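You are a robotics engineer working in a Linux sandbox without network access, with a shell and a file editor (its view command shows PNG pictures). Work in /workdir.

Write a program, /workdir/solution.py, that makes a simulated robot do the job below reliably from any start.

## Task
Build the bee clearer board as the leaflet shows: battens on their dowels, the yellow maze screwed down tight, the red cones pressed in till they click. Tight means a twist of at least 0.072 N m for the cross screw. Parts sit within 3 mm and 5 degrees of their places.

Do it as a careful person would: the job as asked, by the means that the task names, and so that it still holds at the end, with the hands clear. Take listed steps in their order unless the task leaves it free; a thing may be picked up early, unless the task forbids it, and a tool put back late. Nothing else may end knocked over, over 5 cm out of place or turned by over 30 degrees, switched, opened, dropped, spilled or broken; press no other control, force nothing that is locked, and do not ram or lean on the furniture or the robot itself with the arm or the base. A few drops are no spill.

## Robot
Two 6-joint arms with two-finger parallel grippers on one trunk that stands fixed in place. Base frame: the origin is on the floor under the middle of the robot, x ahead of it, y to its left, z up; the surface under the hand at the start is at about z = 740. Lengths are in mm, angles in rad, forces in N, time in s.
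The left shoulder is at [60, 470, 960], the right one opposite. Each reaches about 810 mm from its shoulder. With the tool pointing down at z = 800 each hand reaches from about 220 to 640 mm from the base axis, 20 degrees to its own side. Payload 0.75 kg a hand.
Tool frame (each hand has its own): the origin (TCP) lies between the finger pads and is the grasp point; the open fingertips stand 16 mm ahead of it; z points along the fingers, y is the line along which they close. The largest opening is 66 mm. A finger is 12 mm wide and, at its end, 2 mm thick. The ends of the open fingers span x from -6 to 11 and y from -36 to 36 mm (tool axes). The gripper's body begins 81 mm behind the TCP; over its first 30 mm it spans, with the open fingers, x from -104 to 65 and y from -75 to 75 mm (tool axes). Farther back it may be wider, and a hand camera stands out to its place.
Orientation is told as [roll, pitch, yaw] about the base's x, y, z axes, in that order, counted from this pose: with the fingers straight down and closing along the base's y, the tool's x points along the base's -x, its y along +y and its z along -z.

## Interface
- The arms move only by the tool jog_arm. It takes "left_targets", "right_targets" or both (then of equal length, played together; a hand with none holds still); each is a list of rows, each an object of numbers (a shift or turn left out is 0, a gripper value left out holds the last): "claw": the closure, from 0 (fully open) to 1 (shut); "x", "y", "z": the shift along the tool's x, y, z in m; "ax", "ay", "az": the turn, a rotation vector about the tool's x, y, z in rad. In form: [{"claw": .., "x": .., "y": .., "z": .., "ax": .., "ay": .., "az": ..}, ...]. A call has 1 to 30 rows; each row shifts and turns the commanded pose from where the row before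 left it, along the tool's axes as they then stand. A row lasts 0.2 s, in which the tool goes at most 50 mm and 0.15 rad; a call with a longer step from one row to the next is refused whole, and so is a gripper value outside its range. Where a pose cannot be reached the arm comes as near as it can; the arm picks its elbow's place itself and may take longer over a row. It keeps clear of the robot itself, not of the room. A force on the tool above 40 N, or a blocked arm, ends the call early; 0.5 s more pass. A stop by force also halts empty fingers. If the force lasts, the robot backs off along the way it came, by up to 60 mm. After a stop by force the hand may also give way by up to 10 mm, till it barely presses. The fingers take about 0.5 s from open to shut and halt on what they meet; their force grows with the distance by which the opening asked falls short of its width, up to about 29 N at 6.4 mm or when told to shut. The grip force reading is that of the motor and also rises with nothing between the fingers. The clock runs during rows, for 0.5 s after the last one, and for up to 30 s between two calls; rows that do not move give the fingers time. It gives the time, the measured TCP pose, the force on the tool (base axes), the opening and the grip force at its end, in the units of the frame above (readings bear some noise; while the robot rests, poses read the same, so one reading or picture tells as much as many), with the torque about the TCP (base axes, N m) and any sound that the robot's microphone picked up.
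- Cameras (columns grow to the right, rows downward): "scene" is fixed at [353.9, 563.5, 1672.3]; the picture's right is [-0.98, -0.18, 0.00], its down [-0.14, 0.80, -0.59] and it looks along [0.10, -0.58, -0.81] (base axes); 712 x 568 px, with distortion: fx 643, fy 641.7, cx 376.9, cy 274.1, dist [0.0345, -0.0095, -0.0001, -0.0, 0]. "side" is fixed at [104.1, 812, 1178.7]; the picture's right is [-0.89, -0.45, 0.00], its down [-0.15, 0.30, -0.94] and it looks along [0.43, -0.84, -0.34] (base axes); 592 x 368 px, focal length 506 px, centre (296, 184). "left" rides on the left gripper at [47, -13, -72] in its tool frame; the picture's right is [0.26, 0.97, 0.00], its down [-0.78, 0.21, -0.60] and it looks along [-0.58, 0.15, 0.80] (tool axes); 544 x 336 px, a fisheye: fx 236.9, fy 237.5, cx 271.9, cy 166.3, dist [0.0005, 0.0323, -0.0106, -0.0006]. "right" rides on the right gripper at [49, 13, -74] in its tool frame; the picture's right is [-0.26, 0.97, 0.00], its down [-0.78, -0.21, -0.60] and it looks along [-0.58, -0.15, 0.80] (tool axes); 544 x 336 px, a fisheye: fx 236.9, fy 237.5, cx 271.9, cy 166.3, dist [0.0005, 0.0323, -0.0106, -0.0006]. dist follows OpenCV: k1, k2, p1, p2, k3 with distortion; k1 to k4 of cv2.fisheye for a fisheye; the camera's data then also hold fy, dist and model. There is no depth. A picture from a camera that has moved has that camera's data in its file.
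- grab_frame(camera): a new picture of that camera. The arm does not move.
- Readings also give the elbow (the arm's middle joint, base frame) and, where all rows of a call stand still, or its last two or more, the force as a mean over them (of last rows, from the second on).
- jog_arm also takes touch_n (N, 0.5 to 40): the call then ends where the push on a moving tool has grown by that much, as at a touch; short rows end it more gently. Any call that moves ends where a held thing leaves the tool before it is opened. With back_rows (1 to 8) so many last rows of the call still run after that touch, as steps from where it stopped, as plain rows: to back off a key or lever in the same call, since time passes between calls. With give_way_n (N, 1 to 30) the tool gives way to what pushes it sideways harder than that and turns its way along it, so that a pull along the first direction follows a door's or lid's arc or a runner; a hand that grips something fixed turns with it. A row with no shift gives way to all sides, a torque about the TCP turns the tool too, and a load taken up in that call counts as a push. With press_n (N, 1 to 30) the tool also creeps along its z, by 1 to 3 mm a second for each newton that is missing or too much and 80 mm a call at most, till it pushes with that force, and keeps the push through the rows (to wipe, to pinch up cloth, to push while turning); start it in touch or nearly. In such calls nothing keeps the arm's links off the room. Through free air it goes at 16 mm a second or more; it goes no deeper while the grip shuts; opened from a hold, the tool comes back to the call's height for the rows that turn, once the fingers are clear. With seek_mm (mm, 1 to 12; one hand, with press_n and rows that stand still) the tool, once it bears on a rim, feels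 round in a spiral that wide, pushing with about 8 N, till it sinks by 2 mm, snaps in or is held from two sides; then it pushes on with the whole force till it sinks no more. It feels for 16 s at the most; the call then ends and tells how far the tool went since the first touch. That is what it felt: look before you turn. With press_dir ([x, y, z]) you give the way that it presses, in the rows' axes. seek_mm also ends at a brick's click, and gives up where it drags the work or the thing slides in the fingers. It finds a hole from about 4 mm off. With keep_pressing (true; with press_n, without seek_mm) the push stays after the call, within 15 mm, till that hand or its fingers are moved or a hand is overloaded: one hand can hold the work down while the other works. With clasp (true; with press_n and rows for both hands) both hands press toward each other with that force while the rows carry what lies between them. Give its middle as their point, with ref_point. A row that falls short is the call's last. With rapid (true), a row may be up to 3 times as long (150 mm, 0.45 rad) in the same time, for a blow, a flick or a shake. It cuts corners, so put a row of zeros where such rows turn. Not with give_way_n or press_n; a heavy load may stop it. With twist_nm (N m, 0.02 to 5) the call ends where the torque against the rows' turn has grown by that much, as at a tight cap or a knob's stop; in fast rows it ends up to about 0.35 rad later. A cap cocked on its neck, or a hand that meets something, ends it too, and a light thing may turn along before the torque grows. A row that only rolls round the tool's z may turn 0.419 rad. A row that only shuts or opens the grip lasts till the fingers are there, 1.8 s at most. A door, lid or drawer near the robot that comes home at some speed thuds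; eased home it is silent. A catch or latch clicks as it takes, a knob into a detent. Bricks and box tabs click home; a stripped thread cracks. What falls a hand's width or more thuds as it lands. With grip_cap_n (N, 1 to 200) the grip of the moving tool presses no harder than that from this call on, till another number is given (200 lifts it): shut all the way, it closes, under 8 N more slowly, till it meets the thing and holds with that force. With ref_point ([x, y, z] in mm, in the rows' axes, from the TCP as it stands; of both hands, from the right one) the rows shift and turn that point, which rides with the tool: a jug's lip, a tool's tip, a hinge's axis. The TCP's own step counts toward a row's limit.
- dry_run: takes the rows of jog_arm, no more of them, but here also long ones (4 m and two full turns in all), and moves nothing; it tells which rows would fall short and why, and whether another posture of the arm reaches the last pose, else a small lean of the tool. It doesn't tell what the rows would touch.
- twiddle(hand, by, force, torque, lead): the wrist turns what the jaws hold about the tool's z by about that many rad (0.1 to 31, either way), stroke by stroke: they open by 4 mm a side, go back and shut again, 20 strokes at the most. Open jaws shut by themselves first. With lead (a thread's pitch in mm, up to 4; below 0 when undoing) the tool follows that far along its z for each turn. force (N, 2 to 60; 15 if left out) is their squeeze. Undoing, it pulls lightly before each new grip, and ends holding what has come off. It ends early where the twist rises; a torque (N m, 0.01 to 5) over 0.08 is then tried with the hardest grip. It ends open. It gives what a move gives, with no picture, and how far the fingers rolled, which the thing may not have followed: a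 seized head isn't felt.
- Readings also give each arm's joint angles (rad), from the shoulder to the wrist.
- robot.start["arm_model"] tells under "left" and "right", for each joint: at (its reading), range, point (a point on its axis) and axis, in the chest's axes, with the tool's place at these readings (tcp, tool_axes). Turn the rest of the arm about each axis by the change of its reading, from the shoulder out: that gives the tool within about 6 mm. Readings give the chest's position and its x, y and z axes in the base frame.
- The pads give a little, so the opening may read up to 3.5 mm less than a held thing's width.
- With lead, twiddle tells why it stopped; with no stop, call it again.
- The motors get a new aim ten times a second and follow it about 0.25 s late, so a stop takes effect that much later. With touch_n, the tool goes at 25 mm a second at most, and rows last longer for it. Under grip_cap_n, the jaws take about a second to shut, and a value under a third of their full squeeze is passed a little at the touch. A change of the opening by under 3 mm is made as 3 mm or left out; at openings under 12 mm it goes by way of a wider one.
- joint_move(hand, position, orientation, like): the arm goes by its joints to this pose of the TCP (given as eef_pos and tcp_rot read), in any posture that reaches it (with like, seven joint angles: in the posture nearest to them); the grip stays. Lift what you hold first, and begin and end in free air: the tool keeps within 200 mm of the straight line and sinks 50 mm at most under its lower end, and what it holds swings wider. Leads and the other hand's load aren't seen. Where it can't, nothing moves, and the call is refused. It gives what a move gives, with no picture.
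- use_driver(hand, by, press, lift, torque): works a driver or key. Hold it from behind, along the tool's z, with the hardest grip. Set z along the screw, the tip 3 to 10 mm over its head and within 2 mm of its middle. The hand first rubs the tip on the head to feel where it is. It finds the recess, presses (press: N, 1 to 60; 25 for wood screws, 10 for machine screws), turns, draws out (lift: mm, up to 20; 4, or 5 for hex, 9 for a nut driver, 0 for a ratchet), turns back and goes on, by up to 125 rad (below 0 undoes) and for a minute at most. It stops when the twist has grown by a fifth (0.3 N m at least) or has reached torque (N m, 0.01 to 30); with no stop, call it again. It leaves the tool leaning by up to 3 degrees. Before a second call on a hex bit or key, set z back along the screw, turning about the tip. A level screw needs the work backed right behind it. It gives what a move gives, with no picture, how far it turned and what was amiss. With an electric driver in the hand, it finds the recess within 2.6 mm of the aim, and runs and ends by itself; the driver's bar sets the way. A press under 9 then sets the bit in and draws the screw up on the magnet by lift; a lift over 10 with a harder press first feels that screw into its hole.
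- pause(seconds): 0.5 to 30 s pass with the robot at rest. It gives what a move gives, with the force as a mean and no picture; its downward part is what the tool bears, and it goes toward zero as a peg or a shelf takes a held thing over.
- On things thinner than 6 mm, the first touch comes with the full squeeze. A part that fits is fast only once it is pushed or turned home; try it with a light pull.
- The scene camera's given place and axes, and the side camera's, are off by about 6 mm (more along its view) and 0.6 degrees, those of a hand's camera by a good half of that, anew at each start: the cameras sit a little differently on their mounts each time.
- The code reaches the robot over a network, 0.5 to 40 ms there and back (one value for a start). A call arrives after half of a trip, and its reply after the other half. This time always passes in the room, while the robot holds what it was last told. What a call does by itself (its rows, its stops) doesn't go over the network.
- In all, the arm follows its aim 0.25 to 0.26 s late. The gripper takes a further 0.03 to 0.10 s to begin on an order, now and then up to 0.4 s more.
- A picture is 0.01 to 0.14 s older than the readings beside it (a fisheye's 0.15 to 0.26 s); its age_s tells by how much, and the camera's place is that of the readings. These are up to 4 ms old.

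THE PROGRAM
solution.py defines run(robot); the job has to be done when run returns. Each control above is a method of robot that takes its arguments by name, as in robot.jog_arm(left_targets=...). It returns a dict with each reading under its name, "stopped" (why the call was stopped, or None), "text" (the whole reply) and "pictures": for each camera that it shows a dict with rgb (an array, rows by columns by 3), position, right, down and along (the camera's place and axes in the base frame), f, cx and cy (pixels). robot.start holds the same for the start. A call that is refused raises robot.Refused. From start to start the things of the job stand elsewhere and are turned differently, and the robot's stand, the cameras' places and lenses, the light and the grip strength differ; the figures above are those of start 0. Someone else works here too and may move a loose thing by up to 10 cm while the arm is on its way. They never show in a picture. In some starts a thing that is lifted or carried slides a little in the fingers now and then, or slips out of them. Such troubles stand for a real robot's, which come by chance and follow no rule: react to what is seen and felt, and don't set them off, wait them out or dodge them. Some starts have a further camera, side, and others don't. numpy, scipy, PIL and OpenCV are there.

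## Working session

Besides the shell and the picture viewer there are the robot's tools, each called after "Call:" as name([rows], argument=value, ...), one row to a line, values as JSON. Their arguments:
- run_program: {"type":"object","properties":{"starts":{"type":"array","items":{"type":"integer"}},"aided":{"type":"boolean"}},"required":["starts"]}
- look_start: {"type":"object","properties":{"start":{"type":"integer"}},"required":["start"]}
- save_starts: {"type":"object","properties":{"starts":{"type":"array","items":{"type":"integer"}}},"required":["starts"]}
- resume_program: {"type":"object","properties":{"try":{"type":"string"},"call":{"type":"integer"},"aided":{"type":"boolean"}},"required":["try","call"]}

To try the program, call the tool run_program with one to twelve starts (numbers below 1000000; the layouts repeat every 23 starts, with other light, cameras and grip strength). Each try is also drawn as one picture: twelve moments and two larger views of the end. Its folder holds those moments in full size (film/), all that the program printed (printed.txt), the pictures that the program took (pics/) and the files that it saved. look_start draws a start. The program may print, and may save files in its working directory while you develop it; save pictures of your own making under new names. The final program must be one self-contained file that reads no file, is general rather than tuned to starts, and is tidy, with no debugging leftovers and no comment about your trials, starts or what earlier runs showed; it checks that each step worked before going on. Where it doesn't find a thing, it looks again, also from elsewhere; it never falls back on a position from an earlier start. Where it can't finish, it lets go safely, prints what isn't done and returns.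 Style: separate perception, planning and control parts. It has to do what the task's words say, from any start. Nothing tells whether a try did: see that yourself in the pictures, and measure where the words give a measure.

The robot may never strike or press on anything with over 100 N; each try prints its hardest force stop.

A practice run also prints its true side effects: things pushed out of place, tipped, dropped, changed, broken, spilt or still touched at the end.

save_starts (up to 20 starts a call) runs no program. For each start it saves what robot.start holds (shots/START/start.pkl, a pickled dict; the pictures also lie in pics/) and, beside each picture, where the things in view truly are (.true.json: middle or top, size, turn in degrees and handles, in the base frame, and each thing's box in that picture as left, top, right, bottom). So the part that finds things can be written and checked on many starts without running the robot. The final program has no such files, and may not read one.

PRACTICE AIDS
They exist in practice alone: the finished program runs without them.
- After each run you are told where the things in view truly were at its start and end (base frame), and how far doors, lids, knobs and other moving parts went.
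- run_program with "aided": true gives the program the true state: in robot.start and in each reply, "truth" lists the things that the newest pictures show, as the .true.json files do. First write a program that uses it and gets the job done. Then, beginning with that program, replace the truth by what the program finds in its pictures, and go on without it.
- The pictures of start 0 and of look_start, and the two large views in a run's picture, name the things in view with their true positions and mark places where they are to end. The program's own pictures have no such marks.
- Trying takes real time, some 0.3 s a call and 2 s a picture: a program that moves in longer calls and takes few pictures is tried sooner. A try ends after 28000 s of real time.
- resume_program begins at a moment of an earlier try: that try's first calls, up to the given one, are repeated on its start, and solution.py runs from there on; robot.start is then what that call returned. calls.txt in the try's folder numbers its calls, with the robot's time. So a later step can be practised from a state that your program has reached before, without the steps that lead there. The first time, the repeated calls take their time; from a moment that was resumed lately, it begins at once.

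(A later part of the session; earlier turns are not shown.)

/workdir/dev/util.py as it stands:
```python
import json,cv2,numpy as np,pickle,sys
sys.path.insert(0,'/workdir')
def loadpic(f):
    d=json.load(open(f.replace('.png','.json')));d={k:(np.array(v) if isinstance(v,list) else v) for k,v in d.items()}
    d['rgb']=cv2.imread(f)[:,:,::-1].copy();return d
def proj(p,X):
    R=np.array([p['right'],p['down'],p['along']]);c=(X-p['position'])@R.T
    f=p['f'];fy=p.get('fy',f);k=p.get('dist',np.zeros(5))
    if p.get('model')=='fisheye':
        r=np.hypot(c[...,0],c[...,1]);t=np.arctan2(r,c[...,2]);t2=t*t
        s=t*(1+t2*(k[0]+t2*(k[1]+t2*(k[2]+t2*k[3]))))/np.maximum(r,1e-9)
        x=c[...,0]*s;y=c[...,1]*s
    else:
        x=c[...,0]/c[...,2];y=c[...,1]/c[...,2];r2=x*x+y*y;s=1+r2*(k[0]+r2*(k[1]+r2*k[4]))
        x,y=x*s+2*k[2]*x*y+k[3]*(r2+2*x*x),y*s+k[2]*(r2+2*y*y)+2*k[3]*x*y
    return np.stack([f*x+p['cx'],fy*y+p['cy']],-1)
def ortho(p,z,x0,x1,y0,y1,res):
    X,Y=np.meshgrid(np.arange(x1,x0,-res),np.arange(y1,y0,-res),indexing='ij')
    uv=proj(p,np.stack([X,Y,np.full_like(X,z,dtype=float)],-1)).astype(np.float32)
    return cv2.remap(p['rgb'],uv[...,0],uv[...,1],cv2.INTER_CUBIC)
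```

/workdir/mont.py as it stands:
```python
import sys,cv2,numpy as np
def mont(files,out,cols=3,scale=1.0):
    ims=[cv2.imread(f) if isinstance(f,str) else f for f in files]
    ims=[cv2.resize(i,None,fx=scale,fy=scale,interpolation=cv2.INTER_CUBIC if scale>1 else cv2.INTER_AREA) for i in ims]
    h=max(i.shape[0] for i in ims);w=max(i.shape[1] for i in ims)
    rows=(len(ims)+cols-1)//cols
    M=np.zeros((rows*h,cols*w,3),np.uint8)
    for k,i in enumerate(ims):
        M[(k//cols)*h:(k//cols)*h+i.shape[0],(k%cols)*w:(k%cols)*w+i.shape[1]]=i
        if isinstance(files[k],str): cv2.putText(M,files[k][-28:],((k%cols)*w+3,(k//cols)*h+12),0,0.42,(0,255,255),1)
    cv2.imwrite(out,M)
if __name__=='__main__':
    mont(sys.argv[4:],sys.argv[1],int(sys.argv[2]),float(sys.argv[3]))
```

View /workdir/v/a.png

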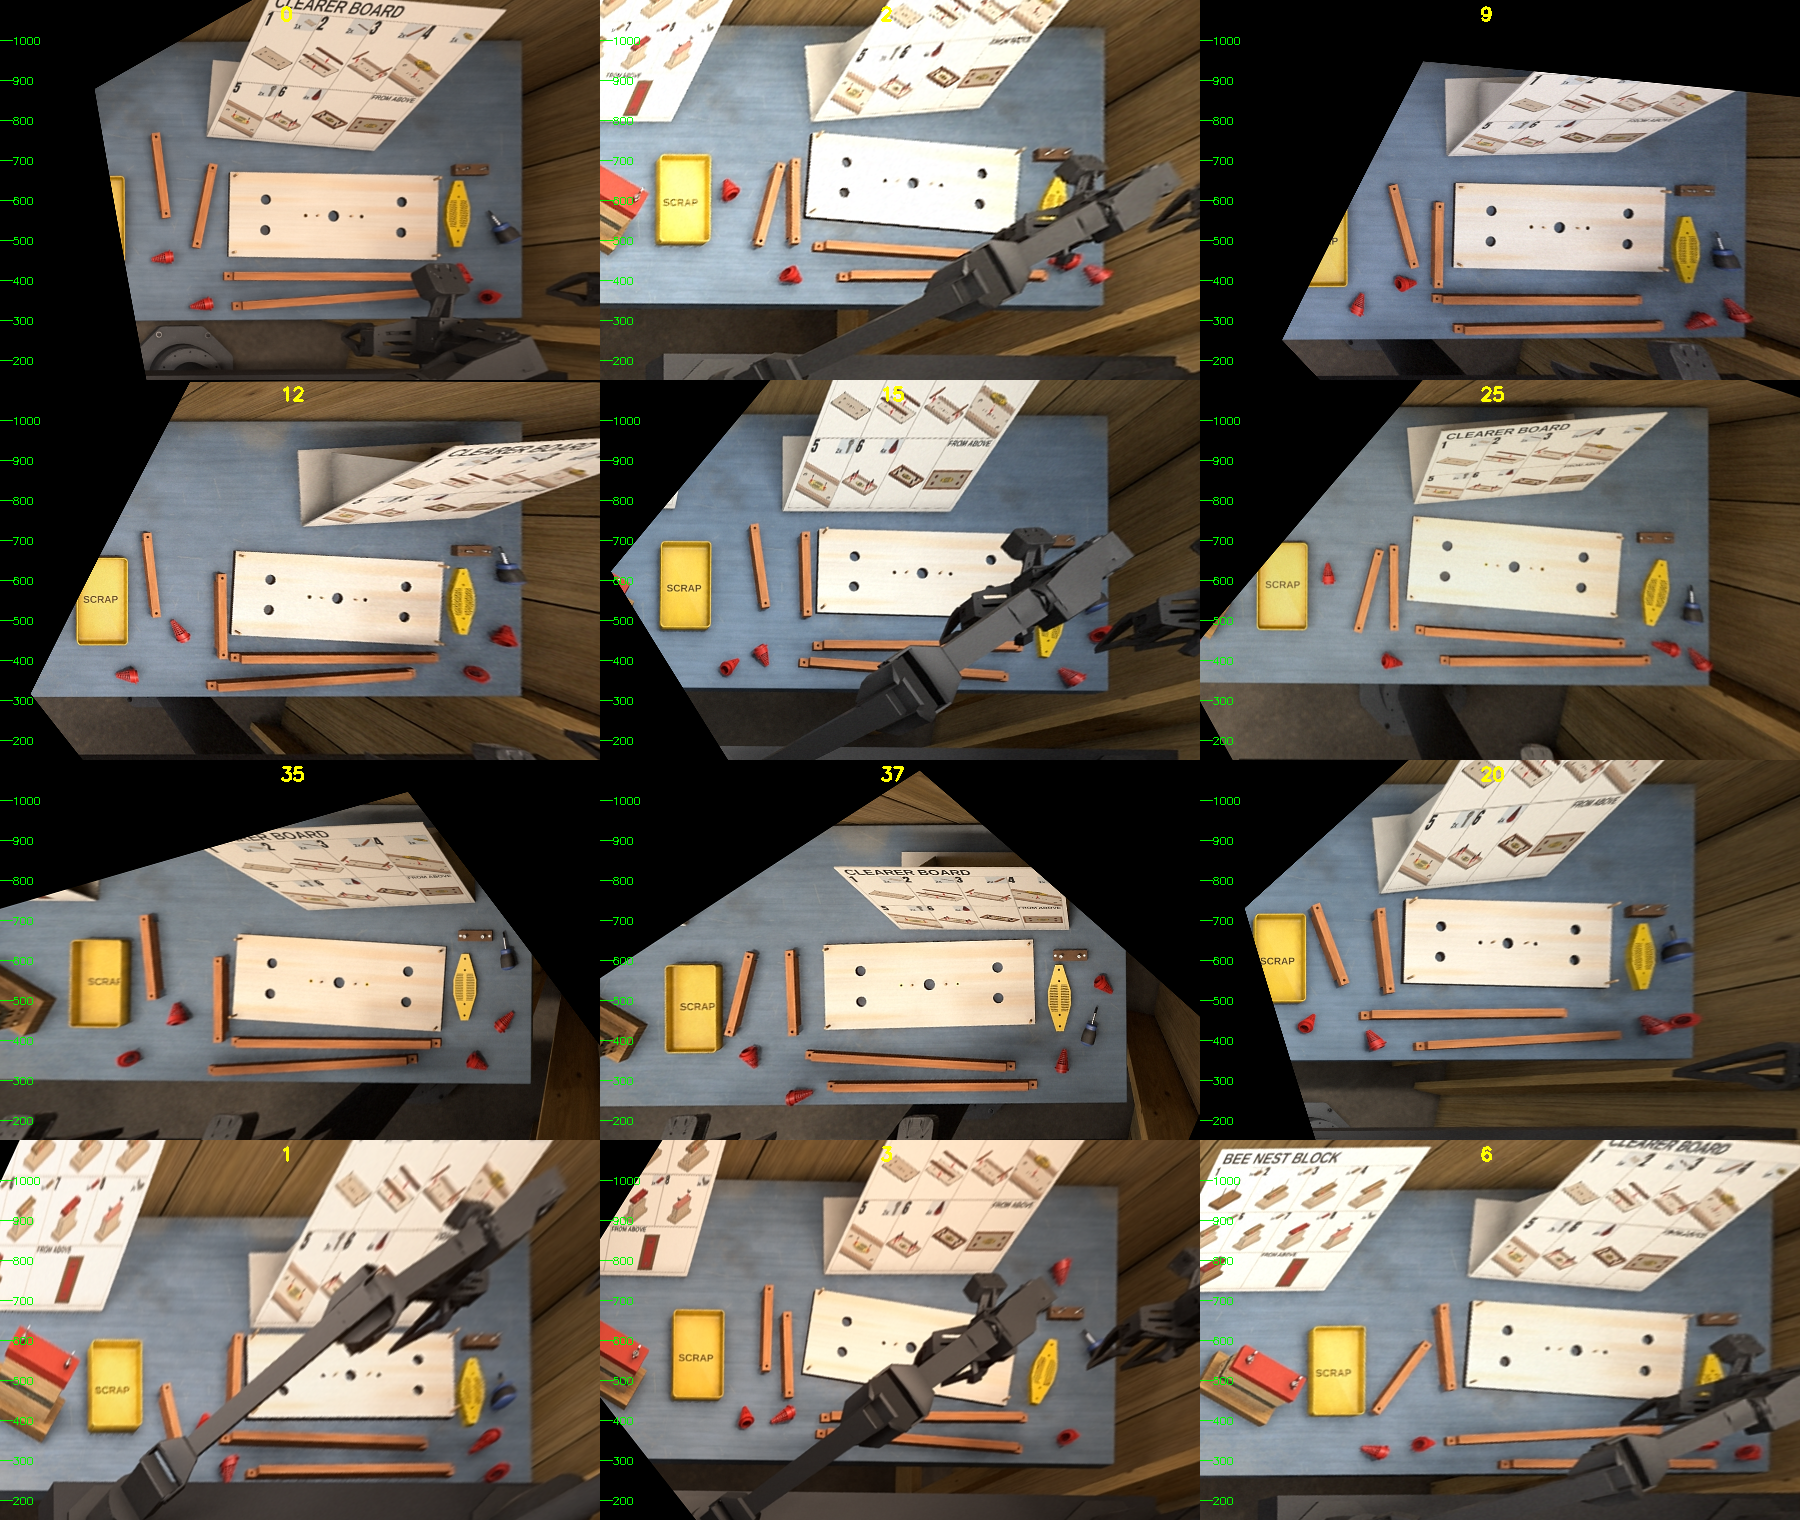

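```bash
cd /workdir; cat > src/00_head.py <<'E'
"""Builds the bee clearer board with two soft arms and their hand cameras.

The leaflet's order is kept: long battens, short battens, maze, screws, cones.
The file has these parts: geometry and the parts' shapes, perception (fitting the shapes to
pictures), planning (reach, grips, free room), control (moving the arms) and the job itself.
Lengths are in mm and angles in rad.
"""
import itertools

import cv2
import numpy as np
from scipy import ndimage
from scipy.spatial.transform import Rotation


E
cat > src/10_geometry.py <<'E'
# ======================================================================================
# Geometry
# ======================================================================================

EX, EY, EZ = np.eye(3)
DOWN = np.diag([-1.0, 1.0, -1.0])          # the tool's axes with the fingers straight down
HANDS = ("left", "right")
deg = np.radians


def rot(vector):
    return cv2.Rodrigues(np.asarray(vector, float))[0]


def rotvec(matrix):
    return Rotation.from_matrix(matrix).as_rotvec()


def rot_y(angle):
    c, s = np.cos(angle), np.sin(angle)
    return np.array([[c, 0, s], [0, 1, 0], [-s, 0, c]])


def rot_z(angle):
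    c, s = np.cos(angle), np.sin(angle)
    return np.array([[c, -s, 0], [s, c, 0], [0, 0, 1]])


def pose(position=(0, 0, 0), axes=None):
    """A 4 x 4 pose from a position and a rotation matrix."""
    result = np.eye(4)
    result[:3, 3] = position
    if axes is not None:
        result[:3, :3] = axes
    return result


def flat_pose(x, y, z, yaw):
    return pose((x, y, z), rot_z(yaw))


def inverse(frame):
    return pose(-frame[:3, :3].T @ frame[:3, 3], frame[:3, :3].T)


def apply(frame, points):
    return np.asarray(points, float) @ frame[:3, :3].T + frame[:3, 3]


def shifted(frame, shift):
    return pose(frame[:3, 3] + shift, frame[:3, :3])


def nudged(frame, twist):
    """The frame shifted by twist[:3] and turned about its origin by twist[3:] (outer axes)."""
    return pose(frame[:3, 3] + twist[:3], rot(twist[3:]) @ frame[:3, :3])


def twist_between(start, end):
    return np.r_[end[:3, 3] - start[:3, 3], rotvec(end[:3, :3] @ start[:3, :3].T)]


def yaw_of(frame):
    return np.arctan2(frame[1, 0], frame[0, 0])


def wrap(angle, period=2 * np.pi):
    return (angle + period / 2) % period - period / 2


def norm(vectors):
    return np.linalg.norm(vectors, axis=-1)


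def unit(vectors):
    return vectors / np.maximum(norm(vectors), 1e-9)[..., None]


def tool_axes(yaw, lean=0.0):
    """Fingers down, their tips swung by lean away from the camera's side, then turned by yaw."""
    return rot_z(yaw) @ rot_y(-lean) @ DOWN


class Kinematics:
    """One arm's chain: waist, shoulder, elbow and a three-joint wrist."""

    UPPER, FORE, HAND = np.array([60.0, 0.0, 300.0]), 300.0, 199.7
    TURNING = [0, 1, 3, 4, 5, 6]

    def __init__(self, model, chest):
        self.shoulder = np.array(model["point"][1]) + chest
        mirror = np.sign(model["axis"][0][2])
        self.signs = np.array([mirror, 1, 1, mirror, 1, mirror])
        ranges = np.sort(np.array(model["range"])[self.TURNING] * self.signs[:, None], axis=1)
        self.low, self.high = ranges.T

    def joints(self, reading):
        return np.array(reading)[self.TURNING] * self.signs

    def chain(self, q):
        """The tool's pose, and a point on each joint's axis with that axis."""
        waist = rot_z(q[0])
        elbow = self.shoulder + waist @ rot_y(q[1]) @ self.UPPER
        fore = waist @ rot_y(q[1] + q[2])
        wrist = elbow + self.FORE * fore[:, 2]
        rolled = fore @ rot_z(q[3])
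        axes = rolled @ rot_y(q[4]) @ rot_z(q[5])
        points = np.array([self.shoulder, self.shoulder, elbow, wrist, wrist, wrist])
        directions = np.array([EZ, waist[:, 1], waist[:, 1], fore[:, 2], rolled[:, 1], axes[:, 2]])
        return pose(wrist + self.HAND * axes[:, 2], axes), points, directions

    def forward(self, q):
        return self.chain(q)[0]

    def jacobian(self, q):
        tool, points, directions = self.chain(q)
        return np.hstack([np.cross(directions, tool[:3, 3] - points), directions]).T

    def stretch(self, tool):
        """How far the wrist is from the shoulder at this tool pose."""
        return norm(tool[:3, 3] - self.HAND * tool[:3, 2] - self.shoulder)

    def solve(self, tool, near=None, margin=0.06):
        """Joint angles for a tool pose (the posture nearest to near), or None."""
        wrist = tool[:3, 3] - self.HAND * tool[:3, 2] - self.shoulder
        upper, span = norm(self.UPPER), norm(wrist)
        cos_bend = (span ** 2 - upper ** 2 - self.FORE ** 2) / (2 * upper * self.FORE)
        if abs(cos_bend) > 0.995:
            return None
        bend, kink = np.arccos(cos_bend), np.arctan2(self.UPPER[0], self.UPPER[2])
        lift = (np.arctan2(norm(wrist[:2]), wrist[2]) - kink
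                - np.arctan2(self.FORE * np.sin(bend), upper + self.FORE * cos_bend))
        arm = [np.arctan2(wrist[1], wrist[0]), lift, bend + kink]
        rest = (rot_z(arm[0]) @ rot_y(arm[1] + arm[2])).T @ tool[:3, :3]
        near = np.array([0, 0, 0, 0, 1.0, 0]) if near is None else near
        options = []
        for side in (1, -1):
            roll = np.arctan2(side * rest[1, 2], side * rest[0, 2])
            pitch = side * np.arccos(np.clip(rest[2, 2], -1, 1))
            last = (rot_z(roll) @ rot_y(pitch)).T @ rest
            q = np.array(arm + [roll, pitch, np.arctan2(last[1, 0], last[0, 0])])
            if np.all(q > self.low + margin) and np.all(q < self.high - margin):
                options.append(q)
        return min(options, key=lambda q: np.abs(q - near)[3:5].sum(), default=None)


class Lens:
    """Maps between a camera's own axes and its pixels."""

    def __init__(self, picture):
        self.focal = np.array([picture["f"], picture.get("fy", picture["f"])], float)
        self.centre = np.array([picture["cx"], picture["cy"]], float)
        self.dist = np.array(picture.get("dist", np.zeros(5)), float)
        self.fisheye = picture.get("model") == "fisheye"
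        self.size = np.array(picture["rgb"].shape[1::-1])

    def _fisheye_radius(self, angle):
        k, a2 = self.dist, angle * angle
        return angle * (1 + a2 * (k[0] + a2 * (k[1] + a2 * (k[2] + a2 * k[3]))))

    def _distort(self, xy):
        k, (x, y) = self.dist, np.moveaxis(xy, -1, 0)
        r2 = np.minimum(x * x + y * y, 1.5)
        radial = 1 + r2 * (k[0] + r2 * (k[1] + r2 * k[4]))
        return np.stack([x * radial + 2 * k[2] * x * y + k[3] * (r2 + 2 * x * x),
                         y * radial + k[2] * (r2 + 2 * y * y) + 2 * k[3] * x * y], -1)

    def project(self, points):
        if self.fisheye:
            off_axis = np.maximum(norm(points[..., :2]), 1e-9)
            angle = np.minimum(np.arctan2(off_axis, points[..., 2]), 1.5)
            xy = points[..., :2] * (self._fisheye_radius(angle) / off_axis)[..., None]
        else:
            xy = self._distort(points[..., :2] / np.maximum(points[..., 2:], 1.0))
        return xy * self.focal + self.centre

    def rays(self, pixels):
        target = (np.asarray(pixels, float) - self.centre) / self.focal
        if self.fisheye:
            radius = angle = norm(target)
            for _ in range(8):
                angle = angle + radius - self._fisheye_radius(angle)
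            return np.concatenate([unit(target) * np.sin(angle)[..., None],
                                   np.cos(angle)[..., None]], -1)
        xy = target
        for _ in range(8):
            xy = xy + target - self._distort(xy)
        return unit(np.concatenate([xy, np.ones_like(xy[..., :1])], -1))


def told_camera_pose(picture):
    axes = np.array([picture["right"], picture["down"], picture["along"]], float).T
    u, _, vt = np.linalg.svd(axes)
    return pose(picture["position"], u @ vt)


def told_tool_pose(reply, hand):
    turn = Rotation.from_euler("xyz", reply[hand + "_tcp_rot"]).as_matrix()
    return pose(reply[hand + "_eef_pos"], turn @ DOWN)


E
cat > dev/lib.py <<'E'
import glob,sys,pickle,time,os
sys.path.insert(0,'/workdir');sys.path.insert(0,'/workdir/dev')
for _f in sorted(glob.glob('/workdir/src/*.py')): exec(compile(open(_f).read(),_f,'exec'),globals())
np.set_printoptions(precision=2,suppress=True,linewidth=170)
from mont import mont
class Rec:
    """records all calls to log.pkl (appended)"""
    def __init__(s,robot):
        s.r=robot;s.start=robot.start;s.Refused=robot.Refused;s.f=open('log.pkl','wb');s.n=0
        pickle.dump(('start',{},robot.start),s.f)
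    def __getattr__(s,name):
        def f(**k):
            s.n+=1
            r=getattr(s.r,name)(**k);pickle.dump((name,k,r),s.f);s.f.flush();return r
        return f
    def note(s,name,**k): pickle.dump(('note:'+name,k,None),s.f);s.f.flush()
def readlog(d):
    out=[];f=open(glob.glob(f'/workdir/runs/{d}*/log.pkl')[0],'rb')
    while True:
        try: out.append(pickle.load(f))
        except EOFError: return out
def start(s): return pickle.load(open(f'/workdir/shots/{s}/start.pkl','rb'))
E
cat > dev/simple.py <<'E'
from lib import *
class Simple:
    def __init__(s,robot,h):
        s.r=robot;s.h=h;st=robot.start;s.kin=Kinematics(st['arm_model'][h],np.array(st['chest position']))
        s.cmd=told_tool_pose(st,h);s.q=s.kin.joints(st[h+'_joint angles'])
    def rows(s,poses,**k):
        rows=[]
        for P in poses:
            d=inverse(s.cmd)@P;t=d[:3,3]/1000;a=rotvec(d[:3,:3]);s.cmd=P
            rows.append(dict(x=t[0],y=t[1],z=t[2],ax=a[0],ay=a[1],az=a[2],**k))
        return rows
    def send(s,rows,**k):
        for i in range(0,len(rows),30): r=s.r.jog_arm(**{s.h+'_targets':rows[i:i+30]},**k)
        s.last=r;return r
    def go(s,P,hold=1,**k):
        d=twist_between(s.cmd,P);n=int(max(norm(d[:3])/40,norm(d[3:])/0.13))+1;c=s.cmd
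        return s.send(s.rows([nudged(c,d*(i+1)/n) for i in range(n)]+[P]*hold,**k))
    def goq(s,q,hold=1,**k):
        q0=s.kin.solve(s.cmd,s.q,0);n=1
        while True:
            Ps=[s.kin.forward(q0+(q-q0)*i/n) for i in range(n+1)]
            D=np.array([twist_between(a,b) for a,b in zip(Ps,Ps[1:])])
            if norm(D[:,:3]).max()<45 and norm(D[:,3:]).max()<0.14: break
            n+=1
        s.q=q
        return s.send(s.rows(Ps[1:]+[Ps[-1]]*hold,**k))
E
cat > solution.py <<'E'
import sys;sys.path.insert(0,'/workdir/dev')
from simple import *
def run(robot):
    robot=Rec(robot);rng=np.random.default_rng(1)
    A={h:Simple(robot,h) for h in HANDS}
    b=[t for t in robot.start['truth'] if t['name']=='clearer board'][0];c=np.array(b['centre'])
    park={'left':pose((330,470,1050),DOWN),'right':pose((330,-440,1050),DOWN)}
    A['left'].go(park['left']);A['right'].go(park['right']);robot.grab_frame(camera='scene')
    for h in ('right','left'):
        a=A[h];sg=1 if h=='left' else -1;n=0
        while n<36:
            tgt=c+[rng.uniform(-90,30),sg*rng.uniform(60,240),0]
            R=tool_axes(rng.uniform(-1.6,1.6),rng.uniform(-0.3,0.6))
            look=R@unit(np.array([-0.45,0,0.9]));d=rng.uniform(150,330)
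            p=tgt-look*d-R@[48,0,-73]
            P=pose(p,R);q=a.kin.solve(P)
            if q is None or p[2]<840 or p[0]>c[0]+30 or p[1]<-480 or q[4]<0.3 or a.kin.stretch(P)>595 or p[0]<300: continue
            r=a.goq(q,hold=2);robot.note('cmd',h=h,q=q);robot.grab_frame(camera=h);n+=1
        a.goq(a.kin.solve(pose((480,sg*250,900),DOWN)))
        q0=a.q.copy()
        for j in range(6):
            for dq in list(np.arange(1,7)*0.005)+list(0.03-np.arange(1,13)*0.005)+[0.03,0]:
                q=q0.copy();q[j]+=dq;a.goq(q);robot.note('fric',h=h,q=q,j=j)
            if h=='left': break
        a.go(park[h])
E
```

```text
(no output)
```

Call:
run_program(starts=[0,9,25], aided=true)

```text
start 0: the program ran to its end; ended at 318 s after 291 calls; force stops 0; side effects: none; picture: runs/004_start0/film.png
truly, at the start (base frame, mm): clearer board middle [553.0, -135.0, 753.0], turned -91.0 degrees; long batten middle [347.0, -143.0, 749.0], turned -86.0 degrees; short batten middle [579.0, 189.0, 749.0], turned -12.0 degrees; long batten middle [403.0, -122.0, 749.0], turned -91.0 degrees; short batten middle [654.0, 297.0, 749.0], turned -173.0 degrees; escape maze middle [557.0, -446.0, 745.0], turned -1.0 degrees; escape cone middle [334.0, 197.0, 752.0], turned 156.0 degrees; escape cone middle [451.0, 293.0, 752.0], turned 133.0 degrees; escape cone middle [408.0, -451.0, 752.0], turned -42.0 degrees; escape cone middle [350.0, -530.0, 752.0], turned -74.0 degrees; stubby screwdriver middle [524.0, -548.0, 756.0], turned 31.0 degrees
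truly, at the end (base frame, mm): clearer board middle [553.0, -135.0, 753.0], turned -91.0 degrees; long batten middle [347.0, -143.0, 749.0], turned -86.0 degrees; short batten middle [579.0, 189.0, 749.0], turned -12.0 degrees; long batten middle [403.0, -122.0, 749.0], turned -91.0 degrees; short batten middle [654.0, 297.0, 749.0], turned -173.0 degrees; escape maze middle [557.0, -446.0, 745.0], turned -1.0 degrees; escape cone middle [334.0, 197.0, 752.0], turned 156.0 degrees; escape cone middle [451.0, 293.0, 752.0], turned 133.0 degrees; escape cone middle [408.0, -451.0, 752.0], turned -42.0 degrees; escape cone middle [350.0, -530.0, 752.0], turned -74.0 degrees; stubby screwdriver middle [524.0, -548.0, 756.0], turned 31.0 degrees; scrap tray middle [545.0, 450.0, 751.0], turned -90.0 degrees

start 9: the program ran to its end; ended at 313 s after 291 calls; force stops 0; side effects: none; picture: runs/004_start9/film.png
truly, at the start (base frame, mm): clearer board middle [527.0, -192.0, 753.0], turned -91.0 degrees; long batten middle [279.0, -192.0, 749.0], turned -89.0 degrees; short batten middle [487.0, 112.0, 749.0], turned -1.0 degrees; long batten middle [349.0, -138.0, 749.0], turned -91.0 degrees; short batten middle [534.0, 198.0, 749.0], turned -165.0 degrees; escape maze middle [470.0, -509.0, 745.0], turned 2.0 degrees; escape cone middle [392.0, 188.0, 752.0], turned -91.0 degrees; escape cone middle [341.0, 307.0, 752.0], turned -71.0 degrees; escape cone middle [323.0, -623.0, 752.0], turned 77.0 degrees; escape cone middle [291.0, -534.0, 752.0], turned 134.0 degrees; cross screw middle [617.0, -508.0, 754.0], turned -90.0 degrees; cross screw middle [617.0, -552.0, 754.0], turned -90.0 degrees; stubby screwdriver middle [468.0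, -590.0, 756.0], turned 10.0 degrees
truly, at the end (base frame, mm): clearer board middle [527.0, -192.0, 753.0], turned -91.0 degrees; long batten middle [279.0, -192.0, 749.0], turned -89.0 degrees; short batten middle [487.0, 112.0, 749.0], turned -1.0 degrees; long batten middle [349.0, -138.0, 749.0], turned -91.0 degrees; short batten middle [534.0, 198.0, 749.0], turned -165.0 degrees; escape maze middle [470.0, -509.0, 745.0], turned 2.0 degrees; escape cone middle [392.0, 188.0, 752.0], turned -91.0 degrees; escape cone middle [341.0, 307.0, 752.0], turned -71.0 degrees; escape cone middle [323.0, -623.0, 752.0], turned 77.0 degrees; escape cone middle [291.0, -534.0, 752.0], turned 134.0 degrees; cross screw middle [617.0, -508.0, 754.0], turned -90.0 degrees; cross screw middle [617.0, -552.0, 754.0], turned -90.0 degrees; scrap tray middle [495.0, 400.0, 751.0], turned -90.0 degrees; stubby screwdriver middle [468.0, -590.0, 756.0], turned 10.0 degrees

start 25: the program ran to its end; ended at 323 s after 291 calls; force stops 0; side effects: none; picture: runs/004_start25/film.png
truly, at the start (base frame, mm): clearer board middle [643.0, -78.0, 753.0], turned -95.0 degrees; long batten middle [411.0, -155.0, 749.0], turned -90.0 degrees; short batten middle [592.0, 222.0, 749.0], turned 0.0 degrees; long batten middle [470.0, -93.0, 749.0], turned -93.0 degrees; short batten middle [584.0, 285.0, 749.0], turned 165.0 degrees; escape maze middle [581.0, -430.0, 745.0], turned -11.0 degrees; escape cone middle [625.0, 386.0, 752.0], turned -9.0 degrees; escape cone middle [406.0, 224.0, 752.0], turned -110.0 degrees; escape cone middle [447.0, -448.0, 752.0], turned 152.0 degrees; escape cone middle [419.0, -530.0, 752.0], turned 67.0 degrees
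truly, at the end (base frame, mm): clearer board middle [643.0, -78.0, 753.0], turned -95.0 degrees; long batten middle [411.0, -155.0, 749.0], turned -90.0 degrees; short batten middle [592.0, 222.0, 749.0], turned 0.0 degrees; long batten middle [470.0, -93.0, 749.0], turned -93.0 degrees; short batten middle [584.0, 285.0, 749.0], turned 165.0 degrees; escape maze middle [581.0, -430.0, 745.0], turned -11.0 degrees; escape cone middle [625.0, 386.0, 752.0], turned -9.0 degrees; escape cone middle [406.0, 224.0, 752.0], turned -110.0 degrees; escape cone middle [447.0, -448.0, 752.0], turned 152.0 degrees; escape cone middle [419.0, -530.0, 752.0], turned 67.0 degrees; cross screw middle [717.0, -408.0, 754.0], turned -90.0 degrees; wing nut middle [526.0, 685.0, 862.0], turned -30.0 degrees; stubby screwdriver middle [553.0, -515.0, 756.0], turned -2.0 degrees; scrap tray middle [595.0, 500.0, 751.0], turned -90.0 degrees; roof board middle [555.0, 735.0, 845.0], turned -30.0 degrees; nest board middle [555.0, 735.0, 829.0], turned -30.0 degrees
```

```bash
cd /workdir; ls -la --time-style=full-iso runs/004_start*/{log.pkl,solution.py} | awk '{print $7,$9}'; cat > dev/t2.py <<'E'
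from lib import *
np.set_printoptions(precision=1)
L=readlog('004_start0');st=L[0][2]
K={h:Kinematics(st['arm_model'][h],np.array(st['chest position'])) for h in HANDS}
E={}
for i,(n,k,r) in enumerate(L):
    if n=='note:fric':
        r=L[i-1][2];h=k['h'];T=told_tool_pose(r,h);q=K[h].solve(T,k['q'],0)
        E.setdefault((h,k['j']),[]).append((q-k['q'])[k['j']]*1000)
for k,v in E.items(): print(k,np.array(v))
for s in ('004_start9','004_start25'):
  L=readlog(s);E={}
  for i,(n,k,r) in enumerate(L):
    if n=='note:fric':
        r=L[i-1][2];h=k['h'];T=told_tool_pose(r,h);q=K[h].solve(T,k['q'],0)
        E.setdefault((h,k['j']),[]).append((q-k['q'])[k['j']]*1000)
  for k,v in E.items(): print(k,np.array(v))
L=readlog('004_start0');prev=None
for i,(n,k,r) in enumerate(L):
    if n=='note:cmd' and i<60:
        r=L[i-1][2];h=k['h'];T=told_tool_pose(r,h);q=K[h].joints(r[h+'_joint angles'])
        print((q-k['q'])*1000,np.sign(k['q']-prev) if prev is not None else '',twist_between(K[h].forward(q),T)*[1,1,1,1000,1000,1000]);prev=k['q']
E
python3 dev/t2.py
```

```text
07:03:12.092909147 runs/004_start0/log.pkl
06:59:20.105558728 runs/004_start0/solution.py
07:03:16.797352705 runs/004_start25/log.pkl
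06:59:23.570304155 runs/004_start25/solution.py
07:03:10.168189046 runs/004_start9/log.pkl
06:59:22.973803311 runs/004_start9/solution.py
('right', 0) [-6.6 -8.  -6.6 -7.  -6.4 -4.2  0.7  5.2  8.8  7.5  3.2  7.3  5.   8.9  6.6  7.1  7.3  8.3 -1.2  4.2]
('right', 1) [12.7  7.1  2.8 -3.   2.9 -1.4  4.1  8.6 13.  18.7 24.  26.6 21.8 25.  29.9 25.2 27.  22.7  2.4 25.9]
('right', 2) [-15.1 -13.2 -11.4 -13.  -17.5  -8.7  -5.6  -2.3  -7.1  -5.   -2.2  -0.8  -1.1  -0.8   2.5  -2.7  -0.3  -6.  -20.8  -4.9]
('right', 3) [-7.  -9.1 -3.7 -4.  -4.3 -2.1  1.9 -1.2  3.8  0.3 -4.7  1.7 -1.9  3.2  0.   5.   1.4 -0.1 -9.3  3.5]
('right', 4) [ 5.8  0.3  4.  -0.8  4.2  2.5  7.5  8.3  8.1 10.   8.7  9.9 12.2 13.5  5.8  5.5 10.5 14.2  8.7 17.7]
('right', 5) [ 0.3 -4.7 -4.7 -6.1 -5.8 -7.2 -2.2  2.8  7.8 10.8 10.4  9.8  8.6 11.6  7.7 10.1  8.8  8.8 -2.5  4.3]
('left', 0) [-2.4 -3.8 -6.  -0.9 -1.5 -4.   1.4  6.7  7.7  8.2  6.1  6.5  3.7  5.2  8.8  4.7  7.3  5.7  2.7  3.6]
('right', 0) [-2.4 -5.4 -6.2 -7.6 -3.2 -5.   0.   4.9  6.6  5.5  6.7  8.1  6.3  5.6  5.6  3.5  7.6  5.1 -1.8  5.6]
('right', 1) [ -3.5  -5.5  -7.4  -6.9  -9.8 -10.2  -4.6   0.6   5.5  10.4  15.3  18.8  21.7  19.5  21.9  20.1  19.1  20.   -1.6  25.8]
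('right', 2) [ -4.2  -3.5  -3.4  -5.5  -8.8 -12.4  -5.4   0.6   3.5   0.8   5.3   2.5   4.3   0.4   1.2   2.8   2.5   7.9  -1.8  14.6]
('right', 3) [-5.9 -0.9 -6.9 -8.  -6.  -5.3  0.6  0.4  1.5  1.8  2.5  3.6  3.3 -1.7  4.3 -1.1  3.9  5.5 -8.4 -1.6]
('right', 4) [ 5.3  3.7 -1.5  1.7  0.3  3.8  6.5  8.9  9.8  8.4  3.2  8.1  7.6 13.   1.1  5.6  9.4 13.7  2.3 10. ]
('right', 5) [-2.7 -3.1 -6.1 -6.8  2.8 -2.3  2.5  5.5 10.5 10.8  4.6  4.4  4.7  9.7  6.1  5.7 10.   9.1 -5.3 10.2]
('left', 0) [-4.2 -4.4 -6.4 -5.2 -5.  -4.6  0.4  5.5  8.3  8.2  7.9  7.6  7.2  7.4  8.   7.4  9.5  7.7 -1.2  4.2]
('right', 0) [10.1  5.6  1.  -3.7 -4.6 -6.3 -1.3  3.1  5.   4.7  2.9  4.   6.4  5.9  9.2  6.6  5.6  9.9 -6.1  3.5]
('right', 1) [13.1  7.4  2.   0.7 -1.5 -3.4  1.9  7.3 11.6 16.  21.4 25.  28.9 27.3 30.  32.8 26.2 24.9  2.3 28.3]
('right', 2) [-11.5 -13.3 -14.6 -17.3 -15.2 -15.6 -11.7  -5.2  -0.5  -5.9  -4.5  -3.2   1.   -0.3  -4.   -6.3  -2.1  -5.6 -19.7   1.9]
('right', 3) [ 6.9  7.2  2.2  4.3  5.  -0.1  4.9  6.6 11.6  5.7  9.7 13.8  6.9  9.  12.1 14.7  8.7  8.1  4.1 12.2]
('right', 4) [ 3.1  1.2 -3.5  3.5  1.1 -3.6  1.1  6.5  8.8  8.5  6.6  5.5  6.1  3.1  8.1  7.1 11.9 12.3  2.2  8.6]
('right', 5) [ -5.5 -10.7   1.3  -3.7  -5.6  -6.1  -1.1   3.4   8.2   3.1  10.2   4.5   9.5  14.5   8.5  13.5   8.9  14.1  -6.9   5.8]
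('left', 0) [-3.4 -3.6 -3.6 -3.2 -2.4 -1.4  3.1  6.6  7.9  7.4  8.5  9.1  8.2  7.   8.6  7.2  9.1  7.3  2.1  7. ]
[-0.1 -0.6 -5.9 -6.  11.8 -0.9]  [-0.5  0.1  0.4  0.5  0.2  0.2]
[-6.8 16.  -8.2 -5.3  3.9  3.8] [ 1. -1.  1. -1. -1.  1.] [-0.3 -0.4 -0.5 -0.3  0.6  0.3]
[ 1.1 -3.1  6.7 -3.7 -2.4  3. ] [-1.  1. -1.  1.  1. -1.] [-0.1 -0.7 -0.2 -1.8  0.7 -0.2]
[-5.  13.  -7.2 -2.2  7.3  2.7] [ 1. -1.  1. -1. -1. -1.] [ 0.2 -0.   0.3 -0.  -0.5 -0.9]
[-0.1 -8.5 16.5  1.8 -9.4  3.5] [-1.  1. -1.  1.  1. -1.] [-0.4  0.3 -0.1  0.4  0.7 -0.5]
[-3.4 -0.2  1.3  2.4 -0.3  6. ] [ 1.  1. -1. -1.  1. -1.] [-0.4 -0.4  0.5  0.8 -0.1 -2.3]
[ 8.3 14.3 -8.5  3.5  8.5  2. ] [-1. -1.  1.  1. -1. -1.] [-0.3  0.2 -0.3  1.1  1.3 -1.5]
[ -5.6  16.6 -13.5  -1.8   5.   -4.7] [ 1. -1.  1. -1. -1.  1.] [-0.3 -0.2 -0.3 -0.2  0.1  0.6]
[  2.7  17.6 -14.5   0.6   1.2  -2.1] [-1. -1.  1.  1. -1. -1.] [-0.5 -0.1 -0.   1.1 -0.3 -0.1]
[ 3.8  0.3  0.4 -0.9  3.7  2.7] [-1.  1. -1.  1.  1. -1.] [-0.2 -0.   0.4  1.2 -1.   1.4]
[ -4.1   6.2 -11.1  -1.7   9.5  -5.5] [ 1.  1. -1. -1.  1.  1.] [-0.4  0.6  0.2  0.9  0.5 -0.6]
[ -5.8  20.7 -12.2   1.9   6.   -6.1] [ 1. -1.  1.  1. -1.  1.] [-0.2 -0.4  0.4 -1.4 -1.4 -1. ]
[  4.7  19.6 -34.1   1.5  19.7   9.4] [-1.  1. -1.  1.  1. -1.] [-0.1 -0.4  0.7 -0.6 -1.4 -1.1]
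[ -1.9  20.1 -12.8  -4.1   8.3   6.5] [ 1. -1.  1. -1. -1. -1.] [ 0.1 -0.5 -0.2  0.6 -0.4 -0.3]
[  5.7  18.4 -15.2   0.7  12.3  11.9] [-1. -1.  1.  1. -1. -1.] [-0.5  0.  -0.  -0.3 -1.   0.1]
[ -1.9   9.4 -13.7  -1.9   9.8  -9. ] [ 1.  1. -1. -1.  1.  1.] [-0.5 -0.7 -0.3 -2.1  1.5 -0.7]
[ 5.7 11.5 -4.3 -5.7  3.8  8.5] [-1. -1.  1.  1. -1. -1.] [-0.6 -0.  -0.3 -0.5 -1.9  0.1]
[ 5.7 -7.9 14.7  0.5 -6.9  5.9] [-1.  1. -1.  1.  1. -1.] [ 0.  -0.2  0.2  1.1 -1.9 -4.1]
[-3.8 -1.2  0.  -3.   6.3 -1.3] [ 1.  1. -1.  1.  1.  1.] [-0.1 -0.2 -0.  -1.5 -1.3  0.1]
```

```bash
cd /workdir
cat > dev/t3.py <<'E'
from lib import *
# colour statistics: sample known places
import json
from lay import things
ims=[]
for s in range(0,40):
    st=start(s);row=[]
    for c in ('scene','left','right'):
        p=st['pictures'][c];im=p['rgb'].astype(float)
        R,G,B=im[...,0],im[...,1],im[...,2]
        m=(B>R*1.08)&(B>50)
        t=np.median(im[m],0) if m.sum()>100 else np.zeros(3)
        row.append('%s %3d %.2f %.2f n%5d'%(c[0],t[1],t[0]/t[1],t[2]/t[1],m.sum()))
    print(s,' | '.join(row),st['pictures']['left']['dist'],st['pictures']['left']['cx']) if s%3==0 else None
mont([f'shots/{s}/pics/000_{c}.png' for s in range(1,40,4) for c in('left','right')],'v/a.png',5,0.7)
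E
python3 dev/t3.py
```

```text
0 s 114 0.94 1.06 n101361 | l 193 0.95 1.05 n26866 | r 168 0.93 1.09 n34644 [ 0.    0.03 -0.01 -0.  ] 271.9
3 s 117 0.96 1.05 n 5502 | l 169 0.94 1.03 n28905 | r   0 nan nan n    9 [ 0.    0.03 -0.01 -0.  ] 271.9
6 s 152 0.91 1.07 n51923 | l 190 0.95 1.05 n42616 | r 139 0.94 1.05 n23146 [ 0.    0.03 -0.01 -0.  ] 271.9
9 s 120 0.88 1.18 n134662 | l 156 0.93 1.10 n55951 | r 134 0.96 1.06 n20930 [ 0.    0.03 -0.01 -0.  ] 271.9
12 s 140 0.92 1.08 n110054 | l 108 0.96 1.06 n  889 | r 139 0.90 1.09 n32914 [ 0.    0.03 -0.01 -0.  ] 271.9
15 s 135 0.86 1.14 n98615 | l 179 0.92 1.12 n42061 | r 176 0.91 1.12 n31595 [ 0.    0.03 -0.01 -0.  ] 271.9
18 s 156 0.96 1.04 n50361 | l 212 0.95 1.06 n31925 | r 164 0.95 1.04 n10248 [ 0.    0.03 -0.01 -0.  ] 271.9
21 s 179 0.90 1.09 n79641 | l 231 0.94 1.06 n28296 | r   0 nan nan n   87 [ 0.    0.03 -0.01 -0.  ] 271.9
24 s 160 0.91 1.05 n62422 | l 193 0.93 1.03 n43946 | r 117 0.93 1.03 n16237 [ 0.    0.03 -0.01 -0.  ] 271.9
27 s 142 0.92 1.05 n62040 | l 174 0.91 1.07 n48510 | r 129 0.93 1.05 n37757 [ 0.    0.03 -0.01 -0.  ] 271.9
30 s 177 0.88 1.03 n64761 | l 179 0.94 1.03 n18918 | r 197 0.95 1.05 n24316 [ 0.    0.03 -0.01 -0.  ] 271.9
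33 s 138 0.91 1.08 n56825 | l 159 0.93 1.08 n51480 | r 132 0.92 1.06 n32789 [ 0.    0.03 -0.01 -0.  ] 271.9
36 s 129 0.94 1.05 n87422 | l 211 0.93 1.04 n31307 | r 166 0.96 1.05 n10959 [ 0.    0.03 -0.01 -0.  ] 271.9
39 s 146 0.92 1.09 n91831 | l 198 0.92 1.09 n48009 | r 145 0.94 1.08 n34541 [ 0.    0.03 -0.01 -0.  ] 271.9/workdir/dev/t3.py:13: RuntimeWarning: invalid value encountered in scalar divide
  row.append('%s %3d %.2f %.2f n%5d'%(c[0],t[1],t[0]/t[1],t[2]/t[1],m.sum()))
```

View /workdir/v/a.png

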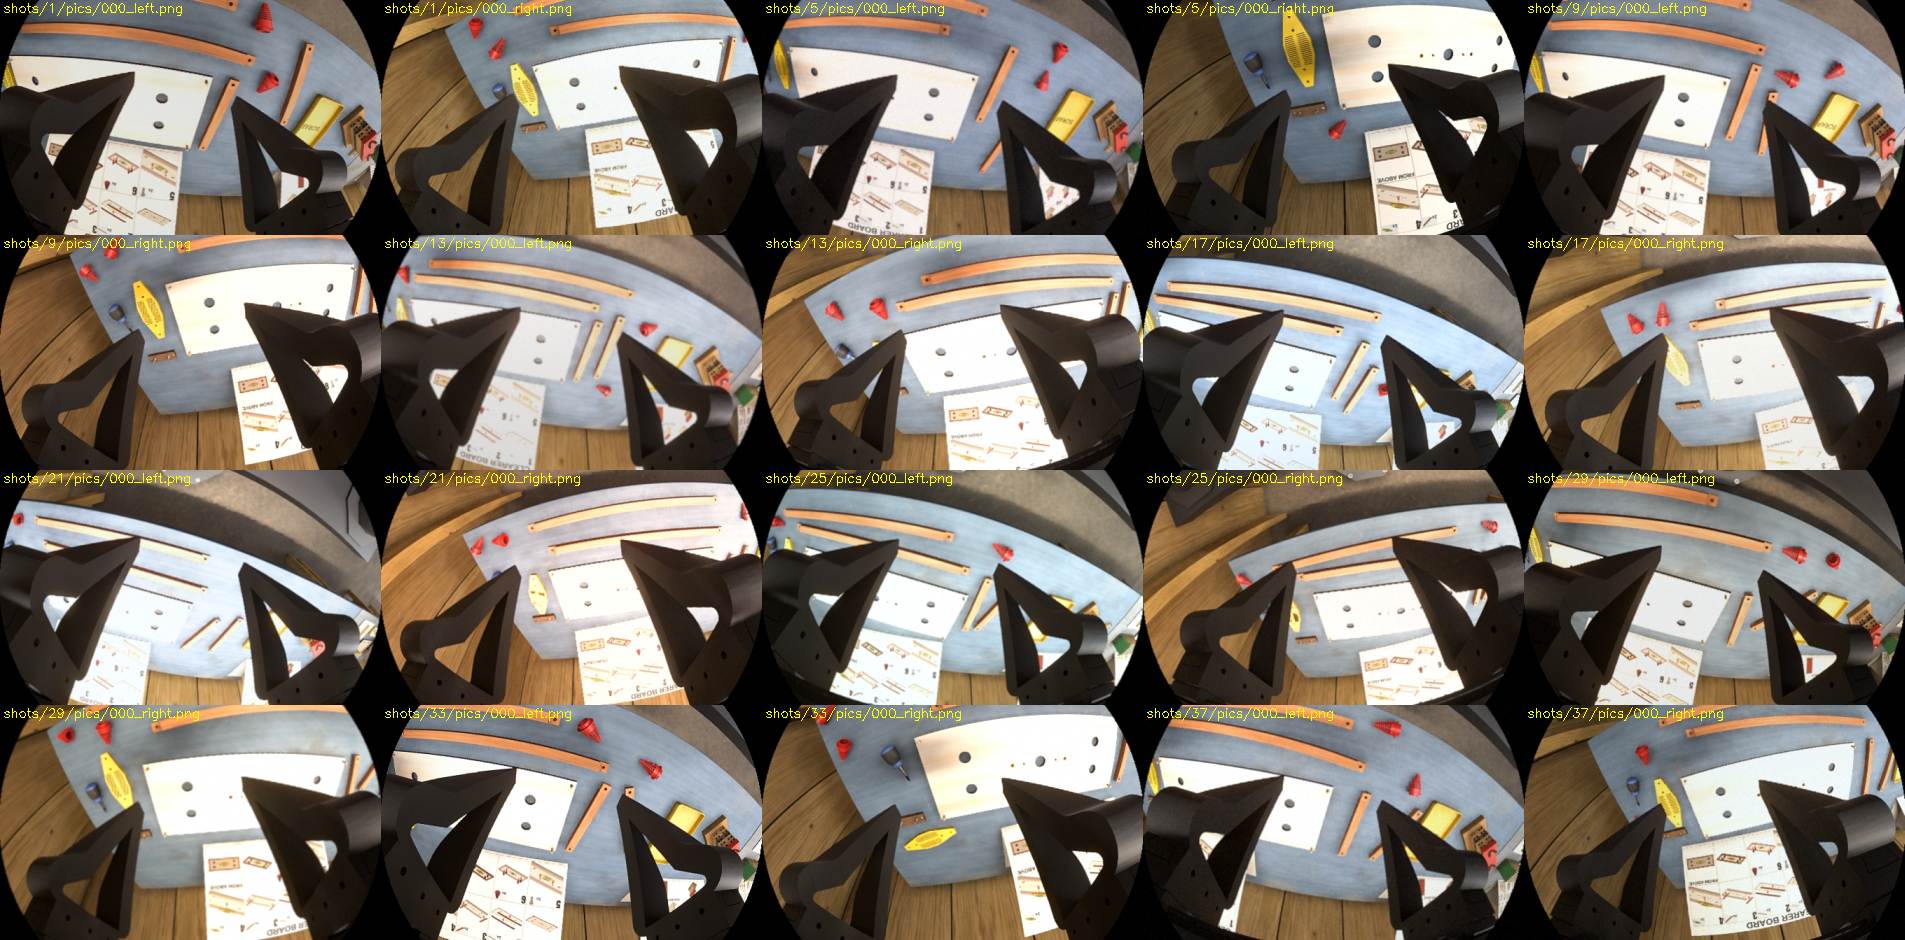

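```bash
cd /workdir; cat > dev/t4.py <<'E'
from lib import *
# orthophotos at a given height from the scene camera to read off the board's geometry
from util import ortho
st=start(37);p=st['pictures']['scene']
L=readlog('004_start9');p=[r for n,k,r in L if n=='grab_frame'][0]['pictures']['scene']
for p,c in ((p,(527,-192)),(st['pictures']['scene'],(547,-130))):
    im=ortho(p,749,c[0]-130,c[0]+130,c[1]-290,c[1]+290,0.5)
    g=im.astype(float).mean(2);m=(g>0.72*np.percentile(g,70)).astype(np.uint8)
    n,lab,stt,cen=cv2.connectedComponentsWithStats(m);k=1+np.argmax(stt[1:,4]);b=(lab==k).astype(np.uint8)
    cs,hi=cv2.findContours(b,cv2.RETR_CCOMP,cv2.CHAIN_APPROX_NONE)
    out=max(cs,key=len);(cx,cy),(w,h),a=cv2.minAreaRect(out);print(w/2,h/2,a)
    R=rot_z(-deg(a if w>h else a-90))[:2,:2]
    for c_ in cs:
        if c_ is out or len(c_)<8: continue
        (x,y),r=cv2.minEnclosingCircle(c_);print(R@[x-cx,y-cy]/2,round(2*np.sqrt(cv2.contourArea(c_)/np.pi)/2,1))
E
python3 dev/t4.py
```

```text
522.4261474609375 211.30848693847656 1.1419572830200195
[-247.56   96.54] 10.3
[170.04  38.  ] 26.7
[-170.49   37.89] 25.8
[44.33 -0.52] 6.9
[-40.45   0.09] 6.3
[70.16 -0.11] 10.1
[-70.2   -0.25] 9.9
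[0.34 0.03] 28.2
[170.88 -38.26] 26.5
[-169.92  -38.17] 26.1
[-246.62  -95.82] 9.6
211.78640747070312 526.09765625 88.46015930175781
[251.51  97.34] 9.9
[-168.33   37.7 ] 26.1
[172.75  37.82] 26.9
[-67.81  -0.14] 6.0
[-40.08  -0.3 ] 5.6
[44.33 -0.38] 5.7
[72.69 -0.04] 5.6
[ 1.93 -0.37] 28.4
[-168.69  -38.59] 26.3
[172.7 -38.4] 26.4
[254.96 -95.65] 10.3
```

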